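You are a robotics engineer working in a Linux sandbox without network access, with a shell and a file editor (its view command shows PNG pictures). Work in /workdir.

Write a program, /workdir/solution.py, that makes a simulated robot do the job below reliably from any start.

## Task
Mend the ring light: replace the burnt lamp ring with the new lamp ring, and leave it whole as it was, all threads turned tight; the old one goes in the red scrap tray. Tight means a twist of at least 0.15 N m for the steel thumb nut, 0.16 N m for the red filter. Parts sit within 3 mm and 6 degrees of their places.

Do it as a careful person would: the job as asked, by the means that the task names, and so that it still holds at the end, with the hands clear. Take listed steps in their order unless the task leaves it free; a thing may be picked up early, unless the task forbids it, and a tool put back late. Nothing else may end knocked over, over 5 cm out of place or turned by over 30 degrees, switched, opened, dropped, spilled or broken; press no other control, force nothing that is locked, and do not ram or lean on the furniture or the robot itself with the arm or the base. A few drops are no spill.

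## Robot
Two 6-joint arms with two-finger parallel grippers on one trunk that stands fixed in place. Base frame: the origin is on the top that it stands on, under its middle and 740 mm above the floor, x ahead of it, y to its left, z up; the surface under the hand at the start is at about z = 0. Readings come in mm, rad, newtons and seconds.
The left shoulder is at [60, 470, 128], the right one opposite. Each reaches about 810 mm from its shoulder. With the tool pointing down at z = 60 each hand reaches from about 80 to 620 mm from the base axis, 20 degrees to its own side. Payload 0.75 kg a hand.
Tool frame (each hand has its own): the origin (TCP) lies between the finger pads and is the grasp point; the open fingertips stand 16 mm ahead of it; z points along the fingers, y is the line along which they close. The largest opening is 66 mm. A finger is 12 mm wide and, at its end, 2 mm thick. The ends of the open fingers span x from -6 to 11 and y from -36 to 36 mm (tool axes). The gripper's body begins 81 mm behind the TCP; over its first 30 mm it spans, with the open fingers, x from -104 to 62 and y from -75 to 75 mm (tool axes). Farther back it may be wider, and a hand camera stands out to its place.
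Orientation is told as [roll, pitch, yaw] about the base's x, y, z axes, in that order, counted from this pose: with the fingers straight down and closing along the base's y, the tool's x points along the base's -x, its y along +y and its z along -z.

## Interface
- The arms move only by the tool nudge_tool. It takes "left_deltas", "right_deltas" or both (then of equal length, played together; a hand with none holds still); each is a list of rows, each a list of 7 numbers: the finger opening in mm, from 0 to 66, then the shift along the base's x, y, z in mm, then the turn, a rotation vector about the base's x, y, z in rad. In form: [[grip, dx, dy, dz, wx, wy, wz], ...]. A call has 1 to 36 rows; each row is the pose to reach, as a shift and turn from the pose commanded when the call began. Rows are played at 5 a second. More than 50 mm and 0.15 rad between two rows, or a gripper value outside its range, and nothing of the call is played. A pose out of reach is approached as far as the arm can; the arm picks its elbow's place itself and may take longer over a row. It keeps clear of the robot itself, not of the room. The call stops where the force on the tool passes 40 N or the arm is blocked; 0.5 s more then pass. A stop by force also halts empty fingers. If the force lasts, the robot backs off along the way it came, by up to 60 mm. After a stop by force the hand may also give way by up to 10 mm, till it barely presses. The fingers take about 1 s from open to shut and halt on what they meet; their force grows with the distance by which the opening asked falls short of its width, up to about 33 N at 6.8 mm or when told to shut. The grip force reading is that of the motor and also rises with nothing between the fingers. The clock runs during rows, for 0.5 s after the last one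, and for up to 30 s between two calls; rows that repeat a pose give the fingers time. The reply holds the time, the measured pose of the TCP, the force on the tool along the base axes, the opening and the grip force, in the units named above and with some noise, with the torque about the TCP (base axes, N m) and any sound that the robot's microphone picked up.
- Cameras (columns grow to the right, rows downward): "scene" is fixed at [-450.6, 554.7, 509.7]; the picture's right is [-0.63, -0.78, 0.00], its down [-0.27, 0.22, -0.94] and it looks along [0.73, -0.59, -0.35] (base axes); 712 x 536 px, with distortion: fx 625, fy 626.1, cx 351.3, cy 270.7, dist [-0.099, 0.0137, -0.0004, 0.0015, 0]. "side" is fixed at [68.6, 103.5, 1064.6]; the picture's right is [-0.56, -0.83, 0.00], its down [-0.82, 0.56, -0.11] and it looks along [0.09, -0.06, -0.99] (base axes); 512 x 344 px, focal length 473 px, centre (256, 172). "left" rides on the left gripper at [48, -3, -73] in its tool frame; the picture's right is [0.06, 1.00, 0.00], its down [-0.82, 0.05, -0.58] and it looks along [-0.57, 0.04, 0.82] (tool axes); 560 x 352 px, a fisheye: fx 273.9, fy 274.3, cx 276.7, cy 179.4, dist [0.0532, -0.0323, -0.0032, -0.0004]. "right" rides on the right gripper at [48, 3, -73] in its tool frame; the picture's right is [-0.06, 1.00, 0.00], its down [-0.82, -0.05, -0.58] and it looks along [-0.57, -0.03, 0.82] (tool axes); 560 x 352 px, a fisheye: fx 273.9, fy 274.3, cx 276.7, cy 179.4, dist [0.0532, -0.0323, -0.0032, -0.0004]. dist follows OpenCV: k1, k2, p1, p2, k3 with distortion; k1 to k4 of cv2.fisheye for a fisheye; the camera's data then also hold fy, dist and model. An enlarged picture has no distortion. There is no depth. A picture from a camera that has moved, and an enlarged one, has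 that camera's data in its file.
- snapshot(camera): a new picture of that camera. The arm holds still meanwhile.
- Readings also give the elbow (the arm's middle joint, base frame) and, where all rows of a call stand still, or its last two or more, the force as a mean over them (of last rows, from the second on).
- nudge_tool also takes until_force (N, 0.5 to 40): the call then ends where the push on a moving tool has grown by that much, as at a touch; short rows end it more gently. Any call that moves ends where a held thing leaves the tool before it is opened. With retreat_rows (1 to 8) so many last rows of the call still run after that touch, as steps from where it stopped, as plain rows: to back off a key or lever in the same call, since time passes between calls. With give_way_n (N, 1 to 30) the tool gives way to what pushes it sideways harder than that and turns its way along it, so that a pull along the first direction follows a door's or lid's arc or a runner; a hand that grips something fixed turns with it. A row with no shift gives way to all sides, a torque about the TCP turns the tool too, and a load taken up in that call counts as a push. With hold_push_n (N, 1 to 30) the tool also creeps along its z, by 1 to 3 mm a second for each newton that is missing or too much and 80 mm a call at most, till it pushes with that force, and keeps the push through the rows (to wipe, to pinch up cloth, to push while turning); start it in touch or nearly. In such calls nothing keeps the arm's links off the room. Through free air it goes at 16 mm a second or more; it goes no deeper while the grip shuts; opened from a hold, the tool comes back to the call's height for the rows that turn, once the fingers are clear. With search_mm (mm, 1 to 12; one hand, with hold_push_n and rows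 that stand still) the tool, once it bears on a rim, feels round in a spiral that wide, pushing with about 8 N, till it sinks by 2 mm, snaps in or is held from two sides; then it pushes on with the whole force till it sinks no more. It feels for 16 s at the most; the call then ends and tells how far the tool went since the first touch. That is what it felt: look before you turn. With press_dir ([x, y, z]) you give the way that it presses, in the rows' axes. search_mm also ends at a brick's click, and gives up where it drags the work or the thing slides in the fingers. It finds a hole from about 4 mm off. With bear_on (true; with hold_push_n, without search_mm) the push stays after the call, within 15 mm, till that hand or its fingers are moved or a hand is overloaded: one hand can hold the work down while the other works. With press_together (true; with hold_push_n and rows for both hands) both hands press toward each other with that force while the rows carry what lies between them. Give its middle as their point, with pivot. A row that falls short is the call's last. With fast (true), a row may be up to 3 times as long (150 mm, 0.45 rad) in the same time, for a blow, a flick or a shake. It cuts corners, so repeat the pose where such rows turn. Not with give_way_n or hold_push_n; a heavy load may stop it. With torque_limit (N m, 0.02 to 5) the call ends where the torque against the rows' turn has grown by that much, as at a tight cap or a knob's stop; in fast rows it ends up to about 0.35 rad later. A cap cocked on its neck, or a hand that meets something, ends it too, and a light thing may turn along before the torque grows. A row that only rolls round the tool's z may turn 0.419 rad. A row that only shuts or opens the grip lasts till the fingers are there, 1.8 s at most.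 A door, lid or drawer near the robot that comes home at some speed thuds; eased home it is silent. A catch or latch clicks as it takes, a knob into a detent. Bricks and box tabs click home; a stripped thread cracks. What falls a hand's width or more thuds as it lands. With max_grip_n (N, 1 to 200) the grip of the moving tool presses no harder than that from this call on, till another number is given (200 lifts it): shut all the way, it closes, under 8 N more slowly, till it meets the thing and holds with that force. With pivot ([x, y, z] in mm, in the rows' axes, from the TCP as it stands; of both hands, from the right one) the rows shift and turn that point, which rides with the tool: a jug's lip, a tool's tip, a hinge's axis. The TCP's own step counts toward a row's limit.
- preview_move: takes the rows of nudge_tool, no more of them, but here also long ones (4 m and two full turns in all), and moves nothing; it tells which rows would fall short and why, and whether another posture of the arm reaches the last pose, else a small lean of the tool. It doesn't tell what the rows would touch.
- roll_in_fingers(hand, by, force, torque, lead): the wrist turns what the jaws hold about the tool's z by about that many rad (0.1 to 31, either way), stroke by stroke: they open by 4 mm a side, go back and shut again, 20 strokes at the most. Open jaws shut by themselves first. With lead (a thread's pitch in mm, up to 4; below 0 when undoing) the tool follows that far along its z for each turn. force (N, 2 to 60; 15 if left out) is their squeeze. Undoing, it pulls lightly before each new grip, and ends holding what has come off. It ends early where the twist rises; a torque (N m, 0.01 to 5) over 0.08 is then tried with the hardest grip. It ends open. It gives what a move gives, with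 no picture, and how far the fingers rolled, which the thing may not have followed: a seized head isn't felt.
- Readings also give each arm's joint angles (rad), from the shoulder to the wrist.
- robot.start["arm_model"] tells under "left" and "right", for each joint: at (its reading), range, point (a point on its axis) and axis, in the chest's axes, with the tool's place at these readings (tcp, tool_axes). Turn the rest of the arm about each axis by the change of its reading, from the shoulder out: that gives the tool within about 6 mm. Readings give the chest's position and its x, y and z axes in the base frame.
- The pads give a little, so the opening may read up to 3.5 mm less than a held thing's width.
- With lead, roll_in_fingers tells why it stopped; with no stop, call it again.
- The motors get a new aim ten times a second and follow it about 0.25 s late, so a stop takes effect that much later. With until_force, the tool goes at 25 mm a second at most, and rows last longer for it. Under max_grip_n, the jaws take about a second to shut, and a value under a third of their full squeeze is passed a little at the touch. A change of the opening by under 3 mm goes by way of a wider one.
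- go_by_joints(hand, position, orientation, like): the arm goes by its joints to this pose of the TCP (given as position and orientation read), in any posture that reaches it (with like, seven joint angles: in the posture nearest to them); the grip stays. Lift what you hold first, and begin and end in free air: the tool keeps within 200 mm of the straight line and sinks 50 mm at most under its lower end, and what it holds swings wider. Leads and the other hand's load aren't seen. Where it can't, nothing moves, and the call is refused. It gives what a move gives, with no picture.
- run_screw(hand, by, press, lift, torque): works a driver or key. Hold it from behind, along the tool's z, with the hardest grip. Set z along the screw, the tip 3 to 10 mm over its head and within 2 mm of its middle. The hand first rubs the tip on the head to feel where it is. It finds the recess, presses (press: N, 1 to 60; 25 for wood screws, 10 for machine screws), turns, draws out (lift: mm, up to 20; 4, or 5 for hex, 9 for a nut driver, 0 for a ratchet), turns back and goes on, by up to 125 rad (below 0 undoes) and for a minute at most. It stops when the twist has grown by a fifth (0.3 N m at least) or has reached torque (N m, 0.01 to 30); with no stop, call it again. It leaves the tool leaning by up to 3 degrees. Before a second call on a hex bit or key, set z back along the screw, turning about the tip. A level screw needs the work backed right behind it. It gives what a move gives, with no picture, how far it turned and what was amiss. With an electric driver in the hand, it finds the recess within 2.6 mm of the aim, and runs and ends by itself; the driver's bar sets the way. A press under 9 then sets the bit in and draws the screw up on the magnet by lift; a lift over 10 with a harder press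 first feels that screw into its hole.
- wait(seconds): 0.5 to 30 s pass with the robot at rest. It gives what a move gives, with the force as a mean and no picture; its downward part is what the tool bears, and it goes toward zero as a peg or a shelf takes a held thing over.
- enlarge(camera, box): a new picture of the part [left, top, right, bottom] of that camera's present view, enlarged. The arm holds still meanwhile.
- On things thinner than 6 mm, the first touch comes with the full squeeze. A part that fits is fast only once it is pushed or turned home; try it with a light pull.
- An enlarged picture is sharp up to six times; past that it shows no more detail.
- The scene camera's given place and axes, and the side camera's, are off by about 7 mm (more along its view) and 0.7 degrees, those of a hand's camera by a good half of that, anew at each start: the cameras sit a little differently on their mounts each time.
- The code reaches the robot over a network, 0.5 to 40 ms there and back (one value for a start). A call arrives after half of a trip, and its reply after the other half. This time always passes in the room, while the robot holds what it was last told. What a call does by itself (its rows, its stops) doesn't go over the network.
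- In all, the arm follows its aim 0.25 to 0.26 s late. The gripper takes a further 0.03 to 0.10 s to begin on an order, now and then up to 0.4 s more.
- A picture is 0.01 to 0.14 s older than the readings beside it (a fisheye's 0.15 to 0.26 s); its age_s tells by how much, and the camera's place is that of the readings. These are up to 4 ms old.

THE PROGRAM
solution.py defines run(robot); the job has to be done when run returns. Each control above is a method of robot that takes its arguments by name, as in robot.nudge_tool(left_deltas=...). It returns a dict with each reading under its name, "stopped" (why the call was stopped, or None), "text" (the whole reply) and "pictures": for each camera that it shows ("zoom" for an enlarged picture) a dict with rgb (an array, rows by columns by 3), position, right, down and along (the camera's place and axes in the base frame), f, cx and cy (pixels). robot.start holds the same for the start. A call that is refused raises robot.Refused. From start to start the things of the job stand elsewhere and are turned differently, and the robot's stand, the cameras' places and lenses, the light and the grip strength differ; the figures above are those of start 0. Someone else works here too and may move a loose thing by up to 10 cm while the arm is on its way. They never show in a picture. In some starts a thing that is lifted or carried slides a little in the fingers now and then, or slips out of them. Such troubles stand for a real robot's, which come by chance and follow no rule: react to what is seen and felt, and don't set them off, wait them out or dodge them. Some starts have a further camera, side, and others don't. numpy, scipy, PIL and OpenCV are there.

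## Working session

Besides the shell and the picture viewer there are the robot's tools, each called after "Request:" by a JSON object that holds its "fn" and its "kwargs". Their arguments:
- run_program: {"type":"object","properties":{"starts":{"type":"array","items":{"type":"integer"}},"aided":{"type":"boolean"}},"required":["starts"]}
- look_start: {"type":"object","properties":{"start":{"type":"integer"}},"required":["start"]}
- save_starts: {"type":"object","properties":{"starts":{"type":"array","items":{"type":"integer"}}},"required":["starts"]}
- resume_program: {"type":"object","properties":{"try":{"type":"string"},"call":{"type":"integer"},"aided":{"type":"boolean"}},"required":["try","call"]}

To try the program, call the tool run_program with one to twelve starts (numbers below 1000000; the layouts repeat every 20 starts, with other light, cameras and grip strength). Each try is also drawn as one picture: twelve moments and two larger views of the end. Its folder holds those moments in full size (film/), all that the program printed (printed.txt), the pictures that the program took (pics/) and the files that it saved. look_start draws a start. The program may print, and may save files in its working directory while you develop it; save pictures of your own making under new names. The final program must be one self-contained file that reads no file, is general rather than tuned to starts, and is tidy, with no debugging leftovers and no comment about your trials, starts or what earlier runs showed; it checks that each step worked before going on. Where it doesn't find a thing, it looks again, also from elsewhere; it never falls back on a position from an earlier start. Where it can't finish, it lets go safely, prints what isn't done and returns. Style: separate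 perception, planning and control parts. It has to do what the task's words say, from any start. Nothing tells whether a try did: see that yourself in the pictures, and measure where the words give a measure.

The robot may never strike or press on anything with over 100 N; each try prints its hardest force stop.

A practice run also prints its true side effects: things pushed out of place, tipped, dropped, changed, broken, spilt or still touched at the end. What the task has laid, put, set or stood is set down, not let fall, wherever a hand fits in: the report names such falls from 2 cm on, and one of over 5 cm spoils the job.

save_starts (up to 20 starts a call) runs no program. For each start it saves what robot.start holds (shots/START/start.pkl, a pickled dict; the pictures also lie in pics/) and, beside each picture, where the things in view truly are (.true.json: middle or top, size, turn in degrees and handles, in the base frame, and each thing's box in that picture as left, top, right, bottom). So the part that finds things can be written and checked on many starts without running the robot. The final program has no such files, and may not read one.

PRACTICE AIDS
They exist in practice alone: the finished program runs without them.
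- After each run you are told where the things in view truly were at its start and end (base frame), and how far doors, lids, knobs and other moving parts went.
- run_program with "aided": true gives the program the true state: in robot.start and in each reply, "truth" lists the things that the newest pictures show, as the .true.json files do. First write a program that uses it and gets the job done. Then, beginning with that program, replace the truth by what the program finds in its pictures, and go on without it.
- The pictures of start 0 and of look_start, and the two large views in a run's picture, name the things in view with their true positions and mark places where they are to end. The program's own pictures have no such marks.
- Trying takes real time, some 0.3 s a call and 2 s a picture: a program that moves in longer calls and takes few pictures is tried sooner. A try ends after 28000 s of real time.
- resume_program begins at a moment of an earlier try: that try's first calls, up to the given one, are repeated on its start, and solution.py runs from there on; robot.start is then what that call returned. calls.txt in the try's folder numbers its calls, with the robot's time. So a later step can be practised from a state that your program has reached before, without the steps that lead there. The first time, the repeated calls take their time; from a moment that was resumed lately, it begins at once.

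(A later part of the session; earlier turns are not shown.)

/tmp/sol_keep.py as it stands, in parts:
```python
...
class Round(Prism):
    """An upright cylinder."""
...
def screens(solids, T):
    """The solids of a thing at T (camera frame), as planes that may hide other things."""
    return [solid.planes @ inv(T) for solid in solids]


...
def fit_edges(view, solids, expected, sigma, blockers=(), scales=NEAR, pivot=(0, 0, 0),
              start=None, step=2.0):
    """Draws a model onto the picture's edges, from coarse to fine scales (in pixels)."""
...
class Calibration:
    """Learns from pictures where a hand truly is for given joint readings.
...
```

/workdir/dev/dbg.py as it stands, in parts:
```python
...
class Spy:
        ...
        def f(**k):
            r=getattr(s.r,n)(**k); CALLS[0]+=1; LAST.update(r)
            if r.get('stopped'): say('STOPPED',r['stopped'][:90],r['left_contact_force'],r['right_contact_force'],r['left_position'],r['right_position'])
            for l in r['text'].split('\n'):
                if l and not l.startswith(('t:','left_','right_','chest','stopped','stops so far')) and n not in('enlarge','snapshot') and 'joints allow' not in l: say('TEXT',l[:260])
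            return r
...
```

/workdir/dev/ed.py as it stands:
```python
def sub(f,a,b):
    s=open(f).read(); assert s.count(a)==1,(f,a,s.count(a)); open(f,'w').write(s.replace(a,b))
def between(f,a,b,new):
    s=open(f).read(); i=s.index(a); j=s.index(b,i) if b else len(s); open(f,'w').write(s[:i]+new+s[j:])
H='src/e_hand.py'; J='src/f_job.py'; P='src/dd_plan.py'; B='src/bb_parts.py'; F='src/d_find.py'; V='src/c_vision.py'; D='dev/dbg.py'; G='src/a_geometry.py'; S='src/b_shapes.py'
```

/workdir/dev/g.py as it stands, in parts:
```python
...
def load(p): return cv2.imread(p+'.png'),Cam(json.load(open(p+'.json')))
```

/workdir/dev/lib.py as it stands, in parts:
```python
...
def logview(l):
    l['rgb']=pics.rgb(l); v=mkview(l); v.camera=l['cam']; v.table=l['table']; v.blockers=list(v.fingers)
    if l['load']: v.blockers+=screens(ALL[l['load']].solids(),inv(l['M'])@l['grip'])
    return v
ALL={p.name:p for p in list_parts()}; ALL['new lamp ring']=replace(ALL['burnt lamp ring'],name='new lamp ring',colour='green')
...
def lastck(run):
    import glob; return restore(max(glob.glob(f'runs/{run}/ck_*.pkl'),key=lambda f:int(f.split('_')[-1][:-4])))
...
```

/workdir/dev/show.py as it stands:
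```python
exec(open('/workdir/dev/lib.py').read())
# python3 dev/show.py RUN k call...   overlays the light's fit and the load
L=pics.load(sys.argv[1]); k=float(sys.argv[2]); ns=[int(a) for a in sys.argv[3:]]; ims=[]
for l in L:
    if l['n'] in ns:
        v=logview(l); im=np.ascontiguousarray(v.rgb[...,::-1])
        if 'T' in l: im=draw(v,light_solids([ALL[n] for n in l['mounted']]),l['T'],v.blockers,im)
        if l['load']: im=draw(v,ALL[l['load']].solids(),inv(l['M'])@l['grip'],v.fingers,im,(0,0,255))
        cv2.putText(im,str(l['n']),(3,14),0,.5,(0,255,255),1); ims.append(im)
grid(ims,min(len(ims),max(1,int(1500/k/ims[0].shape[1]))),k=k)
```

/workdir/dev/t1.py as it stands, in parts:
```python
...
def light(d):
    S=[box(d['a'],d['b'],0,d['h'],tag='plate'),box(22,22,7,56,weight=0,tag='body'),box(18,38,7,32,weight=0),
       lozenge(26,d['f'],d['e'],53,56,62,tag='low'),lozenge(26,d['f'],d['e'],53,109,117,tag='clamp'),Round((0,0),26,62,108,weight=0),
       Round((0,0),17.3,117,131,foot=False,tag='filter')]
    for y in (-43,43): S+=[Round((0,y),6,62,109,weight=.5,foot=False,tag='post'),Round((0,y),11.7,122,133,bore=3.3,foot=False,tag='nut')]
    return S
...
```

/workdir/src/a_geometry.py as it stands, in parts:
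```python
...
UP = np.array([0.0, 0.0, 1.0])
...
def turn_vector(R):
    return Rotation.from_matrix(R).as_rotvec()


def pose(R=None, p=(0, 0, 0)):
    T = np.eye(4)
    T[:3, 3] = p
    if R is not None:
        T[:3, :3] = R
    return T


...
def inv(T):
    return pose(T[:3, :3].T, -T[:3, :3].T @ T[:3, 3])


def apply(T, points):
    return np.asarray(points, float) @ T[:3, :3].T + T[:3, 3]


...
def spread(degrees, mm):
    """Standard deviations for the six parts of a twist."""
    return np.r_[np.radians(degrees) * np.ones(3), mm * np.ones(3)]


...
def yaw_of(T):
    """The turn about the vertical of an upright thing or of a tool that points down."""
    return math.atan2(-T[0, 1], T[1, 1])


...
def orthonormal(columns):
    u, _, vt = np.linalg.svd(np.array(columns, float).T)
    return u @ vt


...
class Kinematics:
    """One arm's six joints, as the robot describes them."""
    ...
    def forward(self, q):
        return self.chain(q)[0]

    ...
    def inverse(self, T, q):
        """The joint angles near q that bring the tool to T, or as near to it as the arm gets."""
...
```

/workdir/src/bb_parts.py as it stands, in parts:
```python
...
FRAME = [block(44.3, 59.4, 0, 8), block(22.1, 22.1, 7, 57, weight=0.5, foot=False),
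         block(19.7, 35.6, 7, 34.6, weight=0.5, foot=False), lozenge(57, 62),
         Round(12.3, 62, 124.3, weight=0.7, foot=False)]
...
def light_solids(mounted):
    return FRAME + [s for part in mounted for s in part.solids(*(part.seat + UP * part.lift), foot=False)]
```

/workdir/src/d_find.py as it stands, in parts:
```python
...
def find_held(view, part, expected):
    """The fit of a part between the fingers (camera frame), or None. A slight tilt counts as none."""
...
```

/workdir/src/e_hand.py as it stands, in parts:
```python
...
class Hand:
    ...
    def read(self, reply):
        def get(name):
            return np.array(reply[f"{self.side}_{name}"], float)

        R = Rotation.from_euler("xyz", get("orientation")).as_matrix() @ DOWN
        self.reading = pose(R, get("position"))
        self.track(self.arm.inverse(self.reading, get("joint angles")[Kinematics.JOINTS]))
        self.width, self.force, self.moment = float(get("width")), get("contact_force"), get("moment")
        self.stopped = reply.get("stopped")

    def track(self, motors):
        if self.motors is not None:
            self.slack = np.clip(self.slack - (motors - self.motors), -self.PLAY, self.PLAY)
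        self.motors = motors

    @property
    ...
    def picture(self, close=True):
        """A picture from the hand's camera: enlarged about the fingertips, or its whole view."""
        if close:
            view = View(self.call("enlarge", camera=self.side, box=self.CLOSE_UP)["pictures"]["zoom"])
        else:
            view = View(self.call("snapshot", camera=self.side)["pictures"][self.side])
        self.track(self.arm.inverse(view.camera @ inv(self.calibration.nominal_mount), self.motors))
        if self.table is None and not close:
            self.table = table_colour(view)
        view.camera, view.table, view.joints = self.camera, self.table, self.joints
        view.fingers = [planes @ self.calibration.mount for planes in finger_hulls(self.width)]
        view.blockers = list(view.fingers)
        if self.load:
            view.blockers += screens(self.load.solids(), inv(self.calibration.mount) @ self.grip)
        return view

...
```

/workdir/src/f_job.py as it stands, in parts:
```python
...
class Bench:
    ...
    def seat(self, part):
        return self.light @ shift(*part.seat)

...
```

```bash
cd /workdir; r=runs/024_start83; n=$(grep -n "put_on right thumb" $r/log.txt | head -1 | cut -d: -f1); tail -n +$n $r/log.txt | cut -c1-150 | sed -E 's/\(\[310.0, 73.0, 125.0\], [-0-9.]+, 0\),?//' | head -75; grep -B12 -A25 STOPPED runs/024_start46/log.txt | cut -c1-200 | head -60
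```

```text
 661 1199  > put_on right thumb nut
 661 1199   > fetch right right thumb nut
 661 1199    > pick_up right right thumb nut
 663 1211     travel right [420.6 -85.6  62. ]/92 [2.2 0.7 1.4] 
 665 1212     find right thumb nut [421.4 -88.2   0. ]/172 [ ([415.0, -89.0, 8.0], 68.0, 0)]
 666 1214     travel right [421.3 -85.4  40.8]/92 [-0.7  0.1 -1.9] 
 667 1214     find right thumb nut [421.1 -88.    0. ]/172 [ ([415.0, -89.0, 8.0], 68.0, 0)]
 668 1216     settle 1.2 True [ 0.5 -0.3 -0.2]
 670 1218     push [-0.6 -0.6 -0.1] [421.7 -83.6  54.1] yaw 91 w 22.7 F [-1.3 -1.7 -1.6] tw 0.06
 671 1218     grip [-0.  -0.  -0.  -0.1  2.3  1.1] w 22.7 at [421.9 -88.6  36.3] [ ([415.0, -88.0, 44.0], 68.0, 0)]
 671 1218   > set_on right right thumb nut 3.77
 672 1224    travel right [311.9 -15.2 158.9]/-144 [ 0.  -1.3  2.3] 
 673 1224    grip [-0.   0.  -0.  -0.   2.4  1.3] w 22.7 at [316.8  -9.9 139.7] [ ([310.0, -12.0, 146.0], -167.0, 1)]
 673 1224    sight 0.73 [-0.2  0.6 -0.1  1.5  0.9 -0.2]
 675 1227    settle 0.6 True [-0.  -0.6  1.2]
 676 1227    grip [-0.   0.  -0.  -0.   2.4  1.3] w 22.7 at [317.  -10.5 132.4] [ ([312.0, -11.0, 139.0], -167.0, 0)]
 676 1227    sight 0.73 [-0.  -0.   0.  -0.1 -0.2 -0.1]
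 680 1232    settle 0.6 False [-0.8  0.1 -0.6]
 681 1232    grip [-0.   0.1 -0.   0.   2.3  1.3] w 22.7 at [317.6 -10.7 133.7] [ ([312.0, -11.0, 140.0], -167.0, 0)]
 681 1232    sight 0.72 [-0.1 -0.1 -0.   0.7 -0.3 -0.3]
 684 1236    settle 0.6 True [-0.  -0.1 -0.6]
 685 1236    grip [-0.   0.1 -0.  -0.   2.3  1.3] w 22.7 at [317.2 -10.8 134.5] [ ([314.0, -12.0, 141.0], -167.0, 0)]
 685 1236    sight 0.71 [ 0.   0.1  0.1 -2.1  0.7  0.1]
 689 1242    settle 0.6 False [-0.5  0.4 -1.1]
 690 1242    grip [-0.1  0.1 -0.  -0.   2.3  1.3] w 22.7 at [317.4 -11.8 134.7] [ ([312.0, -13.0, 141.0], -167.0, 1)]
 690 1242    sight 0.72 [ 0.  -0.   0.1  0.2  0.2  0.1]
 691 1244    push [ 0.   0.  -7.3] [311.7 -15.4 147. ] yaw -144 w 22.7 F [1.  2.  9.5] tw -0.01
 692 1244    grip [-0.1  0.1  0.  -0.   2.5  1.6] w 22.7 at [316.9 -11.3 130. ] [ ([310.0, -11.0, 136.0], -166.0, 1)]
 692 1244    sight 0.72 [ 0.   0.  -0.2  1.3 -0.8 -0.2]
 693 1246    push [-0.3 -0.4 -0.5] [311.5 -13.5 164. ] yaw -144 w 22.3 F [2.3 2.1 0.8] tw 0.01
 694 1246    grip [-0.1  0.1  0.   0.1  2.9 -0.4] w 22.3 at [317.4  -8.9 144.5] [ ([312.0, -10.0, 150.0], -162.0, 1)]
 694 1246    sight 0.72 [ 0.1 -0.1 -0.   0.6  0.8  0.5]
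 695 1248    settle 0.6 True [ 0.2 -0.3 -1. ]
 696 1248    grip [-0.2  0.1  0.   0.1  2.9 -0.5] w 22.3 at [316.6 -10.9 134.7] [ ([312.0, -12.0, 141.0], -162.0, 2)]
 696 1248    sight 0.72 [-0.2 -0.1  0.1 -1.2 -0.5 -0.3]
 700 1253    settle 0.6 False [-0.4  0.3  1.3]
 701 1253    grip [-0.2  0.2  0.   0.1  2.9 -0.3] w 22.3 at [317.1 -11.3 132.4] [ ([311.0, -12.0, 138.0], -162.0, 2)]
 701 1253    sight 0.73 [ 0.   0.1  0.1 -0.1  0.3  0. ]
 702 1254    settle 0.6 True [ 0.4  0.4 -0.5]
 703 1254    grip [-0.3  0.2  0.   0.1  2.9 -0.4] w 22.3 at [316.2 -11.5 134.4] [ ([309.0, -12.0, 140.0], -162.0, 3)]
 703 1254    sight 0.73 [ 0.  -0.1 -0.2  1.7 -0.4  0.3]
 707 1259    settle 0.6 False [-0.1 -0.1  1.9]
 708 1259    grip [-0.3  0.2  0.   0.1  2.8 -0.5] w 22.3 at [316.8 -10.9 132.1] [ ([313.0, -13.0, 138.0], -163.0, 2)]
 708 1259    sight 0.72 [ 0.1  0.2  0.2 -2.7  0.8 -0.2]
 709 1262    push [-2.8  0.2 -8.8] [313.8 -16.  150.2] yaw -144 w 22.3 F [-0.2 -1.9  4.3] tw -0.01
 710 1262    grip [-0.4  0.2  0.   0.   2.8 -0.6] w 22.3 at [319.3 -11.4 130.8] [ ([312.0, -11.0, 137.0], -162.0, 1)]
 710 1262    sight 0.72 [-0.1 -0.2 -0.2  2.1 -1.3 -0.4]
 711 1264    push [0.3 0.4 0.2] [312.3 -14.3 166.3] yaw -144 w 22.3 F [-3.  -4.2 -2.4] tw -0.05
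 712 1264    grip [-0.4  0.2  0.   0.   2.7 -0.7] w 22.3 at [317.7  -9.5 146.7] [ ([312.0, -11.0, 152.0], -162.0, 1)]
 712 1264    sight 0.72 [ 0.1  0.1 -0.   0.1  0.4  0.4]
 713 1266    settle 0.6 True [0.  0.5 1.3]
 714 1266    grip [-0.5  0.2  0.   0.   2.8 -0.5] w 22.3 at [316.6 -11.5 131.4] [ ([311.0, -12.0, 137.0], -162.0, 2)]
 714 1266    sight 0.73 [-0.1 -0.1  0.   0.3 -0.4 -0.3]
 718 1271    settle 0.6 False [0.4 0.7 1.3]
 719 1271    grip [-0.5  0.3  0.   0.1  2.8 -0.5] w 22.3 at [316.1 -11.9 131.9] [ ([311.0, -13.0, 138.0], -162.0, 2)]
 719 1271    sight 0.72 [ 0.1  0.2 -0.  -0.8  0.4  0.1]
 720 1273    push [-0.4  0.4 -7.8] [311.6 -16.  149.3] yaw -144 w 22.3 F [-2.6 -6.   1.6] tw 0.02
 721 1273    grip [-0.5  0.3  0.   0.   2.8 -0.5] w 22.3 at [317.  -11.3 130. ] [ ([311.0, -12.0, 136.0], -162.0, 1)]
 721 1273    sight 0.73 [-0.1 -0.2 -0.   0.6 -0.5 -0.1]
 722 1275    push [ 0.   0.1 -0.4] [311.7 -14.6 165.9] yaw -144 w 22.3 F [1.  1.4 0.4] tw 0.00
 723 1275    grip [-0.6  0.3  0.   0.   2.7 -0.6] w 22.3 at [317.1  -9.7 146.7] [ ([312.0, -11.0, 152.0], -162.0, 1)]
 723 1275    sight 0.72 [ 0.1  0.1 -0.  -0.   0.7  0.4]
 727 1280    settle 0.6 False [-0.4  1.8  0.8]
 728 1280    grip [-0.6  0.3  0.   0.   2.7 -0.7] w 22.3 at [317.3 -13.3 133. ] [ ([313.0, -15.0, 139.0], -162.0, 2)]
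 728 1280    sight 0.72 [ 0.   0.1  0.1 -1.9  0.6 -0.4]
 731 1284    settle 0.6 True [ 0.3 -0.3 -1.3]
 732 1284    grip [-0.7  0.3  0.   0.   2.7 -0.7] w 22.3 at [316.3 -10.7 135.2] [ ([309.0, -11.0, 141.0], -162.0, 1)]
 732 1284    sight 0.72 [-0.  -0.1 -0.1  2.2 -1.   0.4]
 733 1286    settle 0.6 True [ 0.4  0.1 -1.1]
 734 1286    grip [-0.7  0.3  0.   0.   2.7 -0.6] w 22.3 at [316.8 -11.9 135. ] [ ([313.0, -14.0, 141.0], -162.0, 1)]
 734 1286    sight 0.72 [ 0.   0.1  0.1 -2.2  0.9 -0.3]
 738 1291    settle 0.6 False [-0.3 -0.3 -0.3]
 739 1291    grip [-0.7  0.3  0.   0.   2.7 -0.6] w 22.3 at [316.8 -10.9 132.9] [ ([310.0, -11.0, 139.0], -162.0, 2)]
 739 1291    sight 0.73 [-0.1 -0.1 -0.   1.7 -0.8  0. ]
 740 1294    push [ 0.1 -2.  -8.5] [311.  -13.8 150. ] yaw -144 w 22.3 F [0.  0.2 5.7] tw 0.00
 203  464    roll -5.30 [255.8 141.5 143.3] yaw 93 w 22.2 F [  0.7  -1.2 -19. ] tw 0.00
 205  469    back 0.8 count 5.17 
 207  472    settle 0.9 True [ 0.   0.3 -0.5]
 208  476    roll -5.30 [254.7 141.2 143.4] yaw 93 w 22.6 F [  1.3  -1.5 -18.7] tw 0.01
 210  482    back 0.1 count 6.02 
 211  483    settle 0.9 True [-0.1 -0.2 -1.2]
 212  485    roll -1.13 [254.1 141.  148.8] yaw -146 w 22.4 F [ 0.9 -1.  -3.6] tw 0.00
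 213  486    pull True 12.1 [ 0.3 -1.1 -2.6]
 214  487   push [-0.4  0.6 -0.9] [254.3 140.7 157.9] yaw -146 w 22.4 F [ 2.2 -3.4  0.6] tw 0.02
 215  487   grip [ 0.   0.   0.  -0.  -0.3 -0.2] w 22.4 at [256.  142.7 139.8] [([260.0, 125.0, 146.0], -38.0, 0), ([305.0, 232.0, 8.0], -91.0, 0)]
 215  487   sight 0.74 [-0.1 -0.3 -0.2  0.9 -1.  -0.3]
 215  487  > park left [left]
 216  493   STOPPED stopped in row 7 (left hand): the held thing left the tool; the commanded pose is now the  [-2.1, 3.5, -1.8] [0.2, 0.3, -0.2] [233.2, 188.8, 172.2] [274.5, -451.0, 256.3]
 216  493   TEXT heard: thud
 216  493   ! move stopped in row 7 (left hand): the held thing left the tool; the commanded pose is now the measured one
 216  493  > clear_hands
 217  494  > locate left thumb nut
 220  500   travel left [255.4 140.7 170. ]/-90 [-0.3  1.9 -4. ] 
 222  501   sight 0.72 [-0.1  0.2  0.2 -0.4  0.5 -0.2]
 222  501   lift left thumb nut None  
 222  501   > search left thumb nut
 223  506    travel left [201.6 236.5 250. ]/-57 [-0.5  1.5 -1.3] 
 224  506    find left thumb nut [400.  155.7   0. ]/0 [([134.0, 444.0, 8.0], 127.0, 180), ([305.0, 232.0, 8.0], -91.0, 0)]
 225  509    travel left [366.9 186.2 200. ]/-43 [-1.4 -3.  -3.5] 
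 226  509    find left thumb nut [485.3 312.9   0. ]/0 [([134.0, 444.0, 8.0], 127.0, 180), ([305.0, 232.0, 8.0], -91.0, 0)]
 227  514    travel left [398.8 200.7 200. ]/-88 [ 0.7  1.  -0.8] 
 228  514    find left thumb nut None [([134.0, 444.0, 8.0], 127.0, 180), ([305.0, 232.0, 8.0], -91.0, 0)]
 229  519    travel left [355.1 153.2 200. ]/3 [-0.2  2.1 -0. ] 
 230  519    find left thumb nut None [([134.0, 444.0, 8.0], 127.0, 180), ([305.0, 232.0, 8.0], -91.0, 0)]
 231  524    travel left [236.1 242.6 250. ]/-103 [2.3 0.5 0.2] 
 232  524    find left thumb nut [266.8  -8.9   0. ]/0 [([134.0, 444.0, 8.0], 127.0, 180), ([305.0, 232.0, 8.0], -91.0, 0)]
 234  535    travel right [247.5 -49.5 200. ]/65 [ 0.8 -1.6  2.5] 
 235  535    find left thumb nut [ 468.9 -114.5    0. ]/0 [([134.0, 444.0, 8.0], 127.0, 180), ([305.0, 232.0, 8.0], -91.0, 0)]
 236  539    travel right [224.2 -23.4 200. ]/19 [1.4 0.3 1.1] 
 237  539    find left thumb nut [381.6  55.1   0. ]/0 [([134.0, 444.0, 8.0], 127.0, 180), ([305.0, 232.0, 8.0], -91.0, 0)]
 238  545    travel right [282.5 -51.  200. ]/110 [-0.2 -0.2  0.9] 
 239  545    find left thumb nut [178.7  26.4   0. ]/-0 [([134.0, 444.0, 8.0], 127.0, 180), ([305.0, 232.0, 8.0], -91.0, 0)]
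 241  554    travel left [181.9 207.6 250. ]/-11 [-1.   0.8  0.6] 
```

```bash
cd /workdir; python3 dev/show.py 024_start83 1.25 673 690 692 719; python3 - <<'E'
exec(open('/workdir/dev/lib.py').read())
j=lastck('024_start83'); print(j.bench.light[:3,3],np.degrees(yaw_of(j.bench.light)),j.bench.seat(j.bench.parts[6])[:3,3]); 
for h in j.hands: print(h.calibration.x[:6]*57.3,h.calibration.x[6:9]*57.3,h.calibration.x[9:],len(h.calibration.sightings))
E
```

```text
[314.77  30.8    0.  ] 1.6041275220266382 [315.97 -12.19 117.  ]
[-2.32 -0.09  0.27  1.55  1.05 -2.09] [-0.45 -0.02 -0.09] [ 1.03  4.46  1.82 -5.52 -6.79  0.51] 12
[ 0.88  0.05  0.51 -2.41  0.98 -2.51] [-0.01  0.21  0.12] [-0.01  1.82  0.23 10.47  2.5   2.44] 6
```

View /workdir/v/a.png

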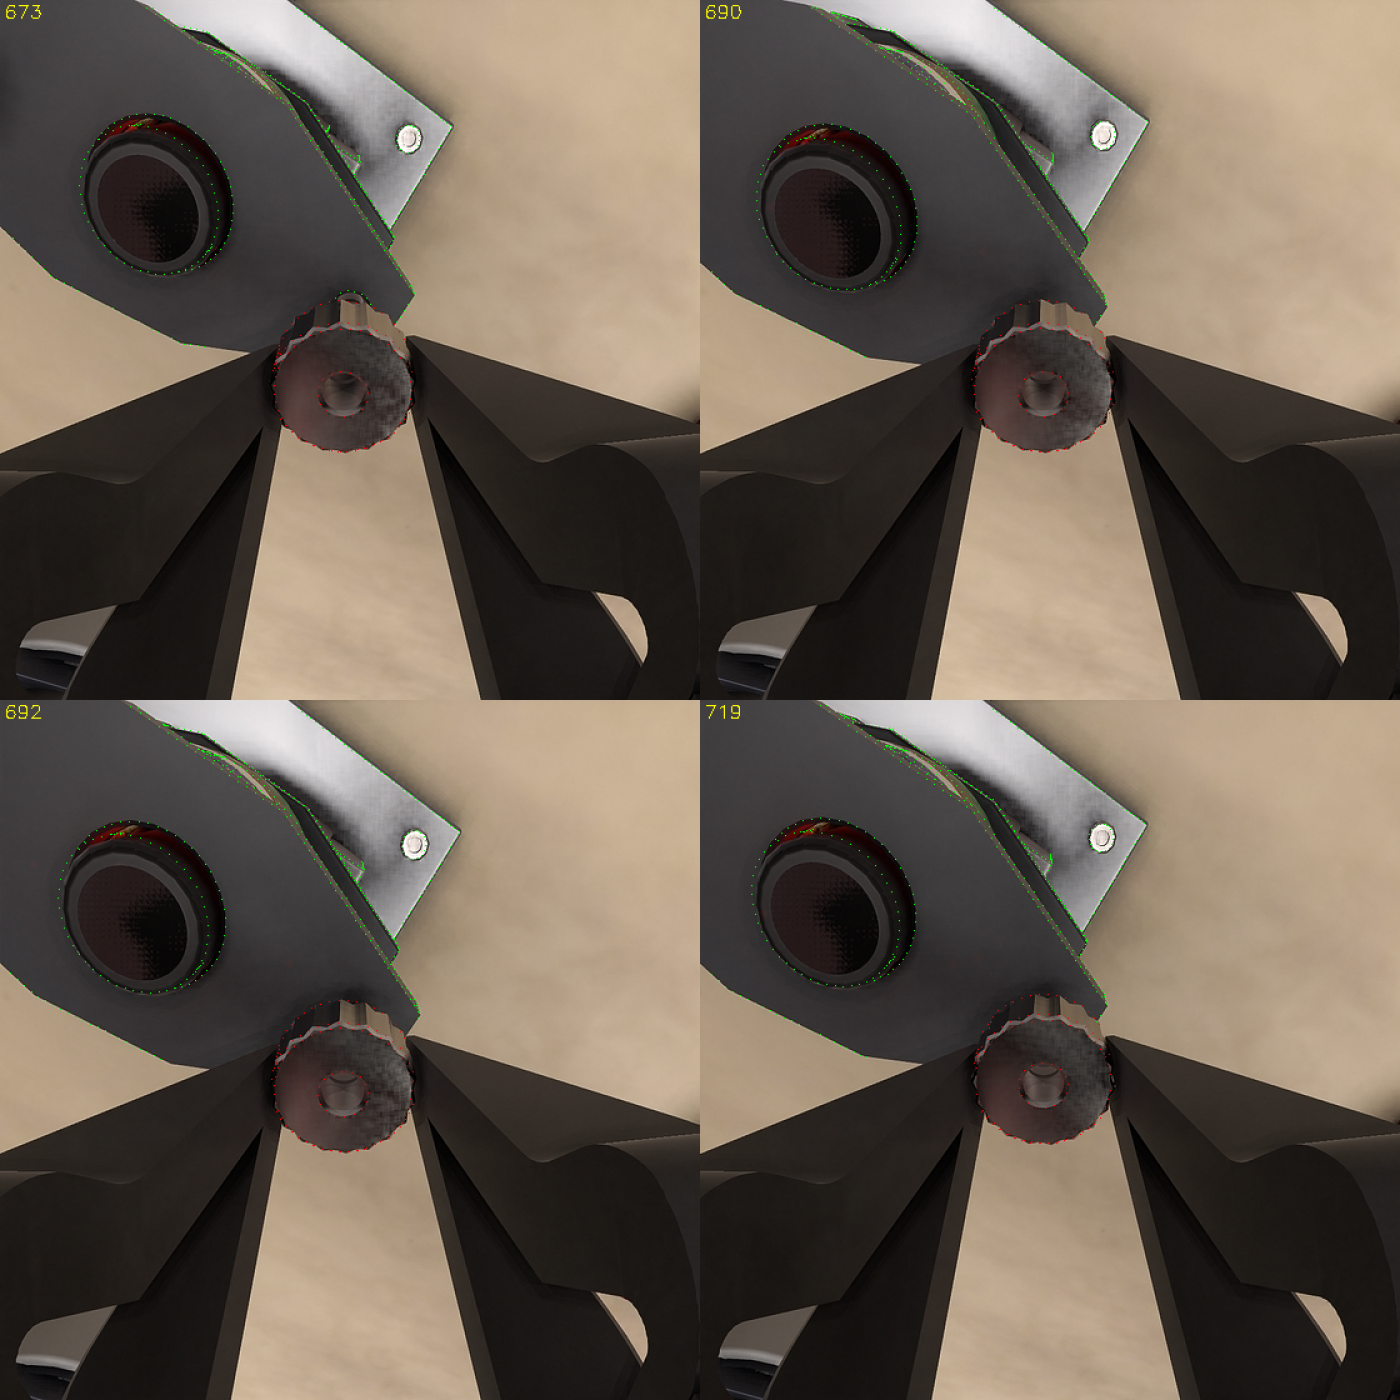

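```bash
cd /workdir; cat > dev/t35.py <<'E'
exec(open('/workdir/dev/lib.py').read())
for run in sys.argv[1:]:
    D=pickle.load(open(f'runs/{run}/drv.pkl','rb')); j=lastck(run); out={}
    for a,b in zip(D,D[1:]):
        if a[1]==b[1] and b[0]-a[0]>=2 and abs(b[2]-a[6]).max()>0:
            h=j.hands[a[1]=='right']; d=(h.arm.forward(b[2])-h.arm.forward(a[6]))[:3,3]; dt=inv(h.arm.forward(a[6]))[:3,:3]@d
            out.setdefault(a[1],[]).append(np.r_[np.degrees(b[2]-a[6]),dt])
    for k in out: print(run,k,len(out[k]),'median',np.median(out[k],0),'sd',1.5*np.median(abs(out[k]-np.median(out[k],0)),0))
E
python3 dev/t35.py 024_start83 024_start82 024_start81 024_start77 024_start84 024_start85 023_start73; grep -A3 -m1 "" runs/024_start83/pics/000_right.json | cut -c1-600; ls runs/024_start83/pics | head -8
```

```text
024_start83 left 98 median [ 0.05 -0.1   0.21 -0.16 -0.11  0.1   0.54 -0.23  0.24] sd [0.03 0.06 0.11 0.06 0.09 0.07 0.21 0.19 0.16]
024_start83 right 157 median [-0.02  0.26 -0.41 -0.09  0.07 -0.02  1.36 -0.22  0.19] sd [0.03 0.07 0.11 0.04 0.08 0.05 0.22 0.19 0.15]
024_start82 left 112 median [ 0.13  0.   -0.   -0.06 -0.08  0.11 -0.78 -0.53 -0.07] sd [0.03 0.1  0.16 0.06 0.11 0.07 0.23 0.2  0.17]
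024_start82 right 24 median [ 0.08  0.05 -0.08 -0.03  0.11  0.14 -0.69  0.15 -0.08] sd [0.06 0.11 0.2  0.07 0.11 0.1  0.37 0.41 0.14]
024_start81 left 110 median [-0.03  0.09 -0.13 -0.08  0.   -0.01 -0.22  0.76  0.04] sd [0.03 0.06 0.09 0.05 0.08 0.05 0.23 0.24 0.15]
024_start81 right 32 median [ 0.02 -0.1   0.24 -0.06 -0.11  0.04  0.03  0.61  0.24] sd [0.08 0.07 0.12 0.04 0.08 0.07 0.76 0.52 0.2 ]
024_start77 left 133 median [ 0.01  0.1  -0.11 -0.03 -0.    0.07 -0.45  0.46  0.1 ] sd [0.05 0.06 0.1  0.04 0.06 0.08 0.27 0.21 0.15]
024_start77 right 17 median [ 0.05 -0.02  0.01 -0.06  0.01  0.04 -0.03  0.19 -0.12] sd [0.06 0.04 0.06 0.03 0.04 0.05 0.19 0.33 0.11]
024_start84 left 125 median [-0.08  0.07 -0.08 -0.   -0.02 -0.07 -0.02  0.9   0.13] sd [0.06 0.09 0.12 0.05 0.08 0.09 0.25 0.31 0.17]
024_start84 right 12 median [-0.01 -0.17  0.18 -0.   -0.03  0.05  0.6   0.29 -0.33] sd [0.04 0.11 0.2  0.06 0.09 0.07 0.3  0.65 0.07]
024_start85 left 119 median [-0.06  0.05 -0.06  0.01  0.04 -0.11  0.07  0.47  0.04] sd [0.05 0.08 0.12 0.06 0.09 0.09 0.23 0.24 0.17]
024_start85 right 11 median [ 0.04 -0.02  0.03 -0.01 -0.11 -0.    0.03  0.35 -0.06] sd [0.03 0.06 0.05 0.04 0.08 0.06 0.21 0.18 0.13]
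023_start73 left 20 median [-0.02 -0.13  0.18 -0.01 -0.05 -0.06 -0.21 -0.86  0.01] sd [0.07 0.15 0.19 0.11 0.09 0.05 0.32 0.45 0.09]
023_start73 right 96 median [-0.04  0.1  -0.09 -0.03 -0.01 -0.07 -0.09 -0.68  0.33] sd [0.05 0.08 0.11 0.04 0.08 0.07 0.26 0.28 0.14]
{"position": [262.8, -166.3, 384.3], "right": [0.0566, 0.9983, -0.0112], "down": [0.8209, -0.0403, 0.5696], "along": [0.5682, -0.0415, -0.8218], "f": 273.9, "cx": 276.7, "cy": 179.4, "fy": 274.3, "dist": [0.0532, -0.0323, -0.0032, -0.0004], "model": "fisheye", "age_s": 0.176}
000_left.json
000_left.png
000_right.json
000_right.png
000_scene.json
000_scene.png
000_side.json
000_side.png
```

```bash
cd /workdir; cat > dev/t36.py <<'E'
exec(open('/workdir/dev/lib.py').read())
import json
for run in sys.argv[1:]:
    D={d[0]:d for d in pickle.load(open(f'runs/{run}/drv.pkl','rb'))}; j=lastck(run); out={}
    for l in pics.load(run):
        d=D.get(l['n']-1)
        if d and d[1]==l['side']:
            h=j.hands[l['side']=='right']; c=json.load(open(l['file'][:-4]+'.json'))
            cam=pose(orthonormal([c['right'],c['down'],c['along']]),c['position'])
            m=inv(h.arm.forward(d[6]))@cam; N=h.calibration.nominal_mount
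            out.setdefault((l['side'],'wide' if l['model'] else 'zoom'),[]).append(np.r_[np.degrees(turn_vector((m@inv(N))[:3,:3])),(m-N)[:3,3]])
    for k in sorted(out): print(run,k,len(out[k]),'median',np.median(out[k],0),'sd',np.std(out[k],0),'mount',j.hands[k[0]=='right'].calibration.nominal_mount[:3,3])
E
python3 dev/t36.py 024_start83 024_start82 024_start81 024_start84; head -c 900 runs/024_start83/calls.txt; python3 - <<'E'
import pickle
s=pickle.load(open('/workdir/shots/3/start.pkl','rb')); print({k:v for k,v in s.items() if k not in('pictures','arm_model','text','truth')})
E
```

```text
024_start83 ('left', 'wide') 12 median [-0.09  0.08 -0.04  0.35 -0.4   0.16] sd [0.06 0.05 0.04 0.28 0.16 0.15] mount [ 47.64  -2.32 -72.21]
024_start83 ('left', 'zoom') 86 median [-0.13  0.09 -0.02  0.41 -0.42  0.18] sd [0.05 0.05 0.04 0.24 0.22 0.16] mount [ 47.64  -2.32 -72.21]
024_start83 ('right', 'wide') 8 median [ 0.08  0.04 -0.02  0.25 -0.6   0.13] sd [0.04 0.06 0.05 0.34 0.38 0.12] mount [ 46.98   3.13 -73.27]
024_start83 ('right', 'zoom') 149 median [-0.03  0.11 -0.    1.22 -0.28  0.1 ] sd [0.06 0.05 0.04 0.31 0.24 0.16] mount [ 46.98   3.13 -73.27]
024_start82 ('left', 'wide') 12 median [-0.11 -0.01  0.01 -0.7  -0.64 -0.01] sd [0.06 0.05 0.03 0.34 0.21 0.15] mount [ 48.33  -2.66 -71.81]
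024_start82 ('left', 'zoom') 100 median [-0.12 -0.05  0.01 -0.71 -0.66 -0.04] sd [0.04 0.05 0.04 0.26 0.3  0.16] mount [ 48.33  -2.66 -71.81]
024_start82 ('right', 'wide') 6 median [-0.03  0.08  0.04 -0.09  0.1  -0.22] sd [0.04 0.02 0.04 0.56 0.2  0.1 ] mount [ 48.14   2.86 -73.01]
024_start82 ('right', 'zoom') 18 median [-0.1   0.06  0.05 -0.74  0.06 -0.12] sd [0.06 0.06 0.04 0.39 0.43 0.12] mount [ 48.14   2.86 -73.01]
024_start81 ('left', 'wide') 12 median [-0.06 -0.02  0.01 -0.12  0.37 -0.02] sd [0.04 0.05 0.03 0.26 0.33 0.23] mount [ 47.48  -3.39 -71.83]
024_start81 ('left', 'zoom') 98 median [-0.09  0.01 -0.   -0.2   0.66  0.04] sd [0.04 0.05 0.04 0.32 0.26 0.15] mount [ 47.48  -3.39 -71.83]
024_start81 ('right', 'wide') 7 median [ 0.03 -0.01  0.03  0.22  0.02  0.24] sd [0.06 0.04 0.03 0.38 0.46 0.13] mount [ 47.68   2.31 -73.45]
024_start81 ('right', 'zoom') 25 median [-0.02 -0.    0.02 -0.09  0.72  0.26] sd [0.06 0.04 0.04 0.52 0.45 0.18] mount [ 47.68   2.31 -73.45]
024_start84 ('left', 'wide') 17 median [-0.03 -0.04 -0.01  0.09  0.79  0.21] sd [0.04 0.04 0.04 0.23 0.28 0.25] mount [ 47.45  -3.52 -72.1 ]
024_start84 ('left', 'zoom') 108 median [ 0.   -0.05 -0.01  0.01  0.86  0.16] sd [0.04 0.04 0.04 0.33 0.33 0.18] mount [ 47.45  -3.52 -72.1 ]
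024_start84 ('right', 'wide') 6 median [ 0.03 -0.    0.04  0.55  0.2  -0.34] sd [0.04 0.03 0.03 0.47 0.48 0.01] mount [ 47.64   2.31 -72.91]
024_start84 ('right', 'zoom') 6 median [ 0.02  0.01  0.05  0.73  0.8  -0.22] sd [0.02 0.02 0.04 0.23 0.39 0.09] mount [ 47.64   2.31 -72.91]
1 0.9 s go_by_joints
2 1.6 s go_by_joints
3 4.9 s nudge_tool
4 7.2 s nudge_tool
5 7.2 s snapshot
6 16.0 s nudge_tool
7 16.0 s snapshot
8 16.1 s enlarge
9 16.6 s enlarge
10 30.4 s nudge_tool
11 30.4 s enlarge
12 38.3 s nudge_tool
13 38.3 s enlarge
14 45.8 s nudge_tool
15 45.9 s snapshot
16 58.4 s nudge_tool
17 58.5 s snapshot
18 69.8 s nudge_tool
19 69.8 s snapshot
20 82.2 s nudge_tool
21 86.5 s nudge_tool
22 86.6 s snapshot
23 86.7 s enlarge
24 87.0 s enlarge
25 103.8 s nudge_tool
26 103.8 s enlarge
27 112.5 s nudge_tool
28 112.6 s enlarge
29 121.3 s nudge_tool
30 121.3 s snapshot
31 135.1 s nudge_tool
32 135.1 s snapshot
33 147.8 s nudge_tool
34 147.8 s snapshot
35 152.4 s nudge_tool
36 158.3 s nudge_tool
37 159.5 s nudge_tool
38 160.4 s nudge_tool
39 160.5 s enlarge
40 162.9 s nudge_tool
41 164.1 s nudge_tool
42 165.2 s nudge_tool
43 165.3 s enlarge
44 167.4 s nudge_tool
45 168.5 s nud{'stopped': None, 't': 0.0, 'left_position': [281.2, 63.1, 281.3], 'left_orientation': [0.014, 0.009, -0.003], 'left_contact_force': [-0.3, 1.1, 0.0], 'left_moment': [0.0, 0.01, -0.04], 'left_width': 66.1, 'left_grip_force': 0.1, 'left_joint angles': [1.072, 0.466, 0.0, 0.724, 0.002, 1.969, 1.068], 'left_elbow': [149.6, 304.8, 366.3], 'right_position': [310.4, -168.2, 282.1], 'right_orientation': [-0.01, 0.01, 0.005], 'right_contact_force': [0.1, 1.4, 1.3], 'right_moment': [0.0, -0.02, -0.02], 'right_width': 66.1, 'right_grip_force': 0.1, 'right_joint angles': [0.878, 0.145, 0.0, 1.204, 0.002, 1.806, 0.871], 'right_elbow':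 [128.1, -390.9, 416.2], 'chest position': [0.0, -0.1, 127.9], 'chest axes': [[1.0, 0.0004, 0.0], [-0.0004, 1.0, 0.0], [0.0, 0.0, 1.0]]}
```

```bash
cd /workdir; cat > dev/t37.py <<'E'
exec(open('/workdir/dev/lib.py').read())
from collections import defaultdict
def tname(p): return 'steel thumb nut' if p.kind=='nut' else {'new lamp ring':'lamp ring'}.get(p.name,p.name)
R=defaultdict(list)
for run in sys.argv[1:]:
  L=pics.load(run)
  if not L[0]['truth']: continue
  c=[t['centre'] for l in L[:12] for t in l['truth'] if t['name']=='red filter'][0]; n=0
  for l in L:
    if 'T' not in l or not l['load'] or l['model'] or 'nut' not in l['load'] or 'new lamp ring' not in l['mounted']: continue
    n+=1
    if n>14: break
    p=ALL[l['load']]; v=logview(l); f=find_held(v,p,inv(l['M'])@l['grip'])
    if f is None: continue
    tr=[t['centre'] for t in l['truth'] if t['name']==tname(p) and t['centre'][2]>130]
    if not tr: continue
    tr=max(tr,key=lambda t:t[2]); true=np.array(tr,float)-[c[0],c[1],0]
    cl=[np.array(t['centre'][:2])-c[:2] for t in l['truth'] if t['name']=='lamp clamp']
    exp=inv(l['cam'])@l['light']; row=[]
    for w in (1,.3,.1,0):
        solids=light_solids([ALL[n] for n in l['mounted']])
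        for s in solids[len(FRAME):len(FRAME)+5]: s.weight=w
        g=fit_edges(v,solids,exp,spread(.5,3),v.fingers+screens(p.solids(),f.T),pivot=Calibration.PIVOT)
        row.append(np.r_[apply(inv(g.T)@f.T,UP*p.height/2)-true,g.score])
    R[run,p.name].append(np.r_[np.concatenate(row),cl[0]])
np.set_printoptions(precision=1)
A=[]
for k in R:
    a=np.array(R[k]).mean(0); A.append(a); print(k[0][4:],k[1][:4],len(R[k]),'clamp',a[-2:],*a[:16].reshape(4,4)[:,:3])
np.set_printoptions(precision=2)
A=np.array(A)[:,:16]; print(A.mean(0).reshape(4,4)); print(A.std(0).reshape(4,4))
E
(python3 dev/t37.py $(cd runs; ls -d 023_*) > /tmp/a.txt &  python3 dev/t37.py $(cd runs; ls -d 024_*) > /tmp/b.txt; wait); cat /tmp/a.txt /tmp/b.txt
```

```text
start50 left 3 clamp [1. 0.] [-0.7  0.1  1.4] [-0.7 -0.   1.4] [-0.7  0.   1.2] [-0.5  0.1  1.1]
start50 righ 11 clamp [1. 0.] [-0.5  0.2  2. ] [-0.5  0.1  2. ] [-0.5  0.1  2. ] [-0.5  0.   2. ]
start62 left 3 clamp [ 0. -1.] [-0.8 -0.1  1.6] [-0.8 -0.3  1.6] [-0.7 -0.4  1.6] [-0.4 -0.3  1.6]
start62 righ 3 clamp [ 0. -1.] [0.2 1.  2.1] [0.3 0.7 2.2] [0.4 0.5 2.3] [0.6 0.4 2.5]
start71 left 6 clamp [-1.  1.] [ 0.9 -1.4  2.1] [ 0.8 -1.5  2.1] [ 0.7 -1.5  2.2] [ 0.  -1.1  2.6]
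start71 righ 3 clamp [-1.  1.] [ 0.7 -1.   0.7] [ 0.5 -0.9  0.8] [ 0.3 -0.7  0.9] [ 0.2 -0.3  0.8]
start72 left 3 clamp [1. 0.] [-0.8 -0.3  1.3] [-0.8 -0.3  1.3] [-0.7 -0.3  1.3] [-0.2 -0.5  2.4]
start72 righ 3 clamp [1. 0.] [-0.6  0.   1.9] [-0.5  0.2  1.8] [-0.5  0.4  1.8] [-0.4  0.6  1.8]
start73 left 3 clamp [1. 0.] [-0.9 -0.3  1.1] [-0.9 -0.4  1. ] [-0.6 -0.5  1.1] [-0.1 -0.6  0.5]
start73 righ 3 clamp [1. 0.] [-0.7  0.7  1.7] [-0.6  0.7  1.7] [-0.4  0.5  1.9] [0.  0.3 2.3]
start74 left 6 clamp [1. 0.] [-0.6 -1.1  1.8] [-0.5 -1.   1.8] [-0.4 -0.9  1.8] [-0.2 -0.9  1.9]
start74 righ 6 clamp [1. 0.] [-0.7 -0.8  2.1] [-0.5 -0.7  2. ] [-0.3 -0.5  1.9] [-0.2 -0.3  1.9]
start75 left 3 clamp [ 0. -1.] [-0.4  0.1  1.1] [-0.4 -0.1  1.1] [-0.2 -0.4  1.5] [-0.5 -0.3 -0. ]
start75 righ 3 clamp [ 0. -1.] [0.  1.4 2.1] [0.1 1.2 2.2] [0.2 1.  2.4] [0.5 0.8 3. ]
start78 left 3 clamp [ 1. -1.] [-0.7  0.4  1. ] [-0.7  0.4  0.9] [-0.6  0.3  0.7] [-0.4  0.2  0.8]
start78 righ 6 clamp [ 0. -1.] [-0.4  0.4  1.3] [-0.3  0.3  1.3] [-0.3  0.1  1.2] [-0.2 -0.1  1.2]
start79 left 3 clamp [ 0. -1.] [-0.9  0.3  1.2] [-0.9  0.4  1.1] [-0.8  0.3  1. ] [-0.3  0.4  1.2]
start79 righ 3 clamp [ 0. -1.] [-0.8  0.4  2. ] [-0.8  0.3  1.9] [-0.8  0.3  1.9] [-0.8 -0.1  1.9]
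[[-0.43 -0.01  1.58  0.71]
 [-0.4  -0.05  1.57  0.68]
 [-0.32 -0.09  1.59  0.66]
 [-0.19 -0.09  1.64  0.69]]
[[0.53 0.71 0.43 0.08]
 [0.48 0.65 0.43 0.07]
 [0.43 0.58 0.5  0.07]
 [0.36 0.48 0.78 0.08]]
start60 left 3 clamp [1. 0.] [-0.8 -0.5  1.3] [-0.8 -0.4  1.2] [-0.8 -0.5  1.4] [-0.8 -0.3  1. ]
start60 righ 6 clamp [1. 0.] [-0.9 -0.2  1.5] [-0.8 -0.1  1.5] [-0.7  0.4  1.4] [-0.7  0.8  1.4]
start62 left 3 clamp [1. 0.] [-1.1 -0.8  1.8] [-1.  -0.7  1.6] [-1.1 -0.5  1.5] [-1.1 -0.7  0.9]
start62 righ 4 clamp [1. 0.] [-0.2  0.1  1.8] [-0.1  0.1  1.9] [0.1 0.1 2.1] [0.4 0.1 2.3]
start77 left 3 clamp [ 0. -1.] [-0.5  0.2  1.2] [-0.5  0.1  1.1] [-0.5 -0.3  1.5] [-0.7 -0.2  0.8]
start77 righ 5 clamp [ 0. -1.] [-0.4  0.3  1.8] [-0.4  0.3  1.6] [-0.4  0.2  1.6] [-0.4  0.   1.6]
start80 left 3 clamp [1. 0.] [-0.7 -0.6  1.5] [-0.7 -0.6  1.4] [-0.7 -0.5  1. ] [-0.6 -0.4  0.1]
start80 righ 5 clamp [1. 0.] [-0.9  0.   1.7] [-0.8  0.2  1.5] [-0.8  0.3  1.4] [-0.8  0.5  1.4]
start81 left 4 clamp [1. 0.] [-0.9  0.2  1. ] [-0.9  0.1  1. ] [-0.6 -0.1  1.9] [-0.1 -0.2  0.4]
start81 righ 5 clamp [1. 0.] [-0.2  1.1  2.1] [-0.1  1.   2.2] [0.1 0.9 2.4] [0.4 0.8 2.6]
start82 left 6 clamp [1. 0.] [-1.  -0.2  1.4] [-1.  -0.3  1.4] [-0.8 -0.5  1.6] [-0.7 -0.7  1.2]
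start82 righ 3 clamp [1. 0.] [-0.4  0.6  2.2] [-0.3  0.5  2.2] [-0.1  0.2  2.4] [0.3 0.1 2.9]
start83 left 3 clamp [1. 0.] [-0.7 -1.3  1.6] [-0.7 -1.2  1.5] [-0.7 -1.1  1.2] [-0.8 -1.2  1.1]
start83 righ 11 clamp [1. 0.] [-0.5 -0.   1.8] [-0.2  0.4  2.4] [-0.   0.5  2.6] [0.2 0.5 2.8]
start84 left 3 clamp [1. 0.] [-0.6  0.   1.2] [-0.6 -0.1  1.1] [-0.5 -0.2  1.1] [-1.2 -0.2  1.4]
start84 righ 6 clamp [1. 0.] [-0.5  0.2  1.7] [-0.4  0.4  1.5] [-0.3  0.5  1.5] [-0.3  0.6  1.6]
start85 left 3 clamp [1. 0.] [-1.  -1.2  1.4] [-0.9 -1.1  1.3] [-0.7 -0.7  1.1] [-0.5 -0.4  0.4]
start85 righ 5 clamp [1. 0.] [-0.7 -0.3  1.2] [-0.6 -0.1  1.3] [-0.5  0.4  1.3] [-0.4  0.7  1.3]
[[-0.65 -0.14  1.57  0.72]
 [-0.6  -0.08  1.53  0.68]
 [-0.5  -0.05  1.61  0.67]
 [-0.41 -0.01  1.4   0.71]]
[[0.26 0.58 0.33 0.07]
 [0.3  0.54 0.4  0.05]
 [0.33 0.51 0.46 0.07]
 [0.48 0.56 0.78 0.06]]
```

```bash
cd /workdir; python3 - <<'E'
exec(open('dev/ed.py').read())
sub(H,"        self.track(self.arm.inverse(view.camera @ inv(self.calibration.nominal_mount), self.motors))\n","")
sub(H,'''        self.track(self.arm.inverse(self.reading, get("joint angles")[Kinematics.JOINTS]))
        self.width, self.force, self.moment = float(get("width")), get("contact_force"), get("moment")
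        self.stopped = reply.get("stopped")

    def track(self, motors):
        if self.motors is not None:
            self.slack = np.clip(self.slack - (motors - self.motors), -self.PLAY, self.PLAY)
        self.motors = motors
''','''        motors = self.arm.inverse(self.reading, get("joint angles")[Kinematics.JOINTS])
        if self.motors is not None:
            self.slack = np.clip(self.slack - (motors - self.motors), -self.PLAY, self.PLAY)
        self.motors, self.stopped = motors, reply.get("stopped")
        self.width, self.force, self.moment = float(get("width")), get("contact_force"), get("moment")
''')
E
cat > dev/t38.py <<'E'
exec(open('/workdir/dev/lib.py').read())
from collections import defaultdict
def tname(p): return 'steel thumb nut' if p.kind=='nut' else {'new lamp ring':'lamp ring'}.get(p.name,p.name)
R=defaultdict(list)
def nut(k,dz=0): return [Round(11.5*k,5.2,15,weight=0.5),Round(10.9*k,15,15.8,(0,0),4*k,foot=False)]
for run in sys.argv[1:]:
  L=pics.load(run)
  if not L[0]['truth']: continue
  c=[t['centre'] for l in L[:12] for t in l['truth'] if t['name']=='red filter'][0]; n=defaultdict(int)
  for l in L:
    if 'T' not in l or not l['load'] or l['model'] or 'new lamp ring' not in l['mounted']: continue
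    p=ALL[l['load']]; n[p]+=1
    if n[p]>2: continue
    tr=[t['centre'] for t in l['truth'] if t['name']==tname(p) and t['centre'][2]>127]
    if not tr: continue
    v=logview(l); tr=max(tr,key=lambda t:t[2]); true=np.array(tr,float)-[c[0],c[1],0]
    exp=inv(l['cam'])@l['light']; row=[]
    solids=light_solids([ALL[n] for n in l['mounted']])
    if 'lamp clamp' in l['mounted']: solids[len(FRAME)+4].weight=.15
    g=fit_edges(v,solids,exp,spread(.5,3),v.blockers,pivot=Calibration.PIVOT)
    tool=(inv(g.T)@inv(l['M']))[:3,:3]
    for k in ((1,1.012,1.024) if p.kind=='nut' else (1,)):
        q=replace(p)
        if p.kind=='nut': q.solids=lambda k=k: nut(k)
        f=find_held(v,q,inv(l['M'])@l['grip'])
        if f: e=apply(inv(g.T)@f.T,UP*p.height/2)-true; R[p.name,k].append(np.r_[tool.T@e,e,f.score])
pickle.dump(dict(R),open('/tmp/r_%s.pkl'%sys.argv[1],'wb'))
E
(python3 dev/t38.py $(cd runs; ls -d 023_*) &  python3 dev/t38.py $(cd runs; ls -d 024_*); wait); python3 - <<'E'
import pickle,glob,numpy as np
np.set_printoptions(precision=2,suppress=True,linewidth=170)
R=[pickle.load(open(f,'rb')) for f in glob.glob('/tmp/r_02*.pkl')]
for k in R[0]:
    a=np.array(R[0][k]+R[1][k]); print('%-26s'%str(k),len(a),a.mean(0),a.std(0)[:3])
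E
```

```text
('reflector ring', 1)      40 [-0.01 -0.19 -0.77 -0.18  0.03  0.77  0.73] [0.44 0.4  0.4 ]
('diffuser ring', 1)       40 [ 0.55 -0.37 -1.27 -0.4   0.34  1.27  0.6 ] [0.7  0.48 0.52]
('polariser ring', 1)      40 [ 0.14 -0.23 -0.55 -0.26  0.08  0.55  0.63] [0.45 0.41 0.52]
('lamp clamp', 1)          38 [-0.08 -0.13 -1.25 -0.14 -0.09  1.25  0.79] [0.61 0.59 0.58]
('left thumb nut', 1)      36 [ 0.36  0.66 -1.3  -0.63 -0.35  1.3   0.67] [0.63 0.47 0.45]
('left thumb nut', 1.012)  36 [-0.14  0.68 -0.45 -0.66  0.15  0.45  0.68] [0.63 0.47 0.46]
('left thumb nut', 1.024)  36 [-0.65  0.71  0.42 -0.7   0.66 -0.42  0.68] [0.63 0.46 0.46]
('right thumb nut', 1)     36 [ 0.05  0.09 -1.82 -0.39  0.29  1.82  0.66] [0.53 0.68 0.57]
('right thumb nut', 1.012) 36 [-0.45  0.09 -0.99 -0.55  0.49  0.99  0.66] [0.53 0.71 0.58]
('right thumb nut', 1.024) 36 [-0.96  0.1  -0.15 -0.72  0.7   0.15  0.66] [0.53 0.74 0.59]
('red filter', 1)          34 [-0.51  0.09  0.59  0.39 -0.28 -0.58  0.66] [0.43 0.38 0.42]
```

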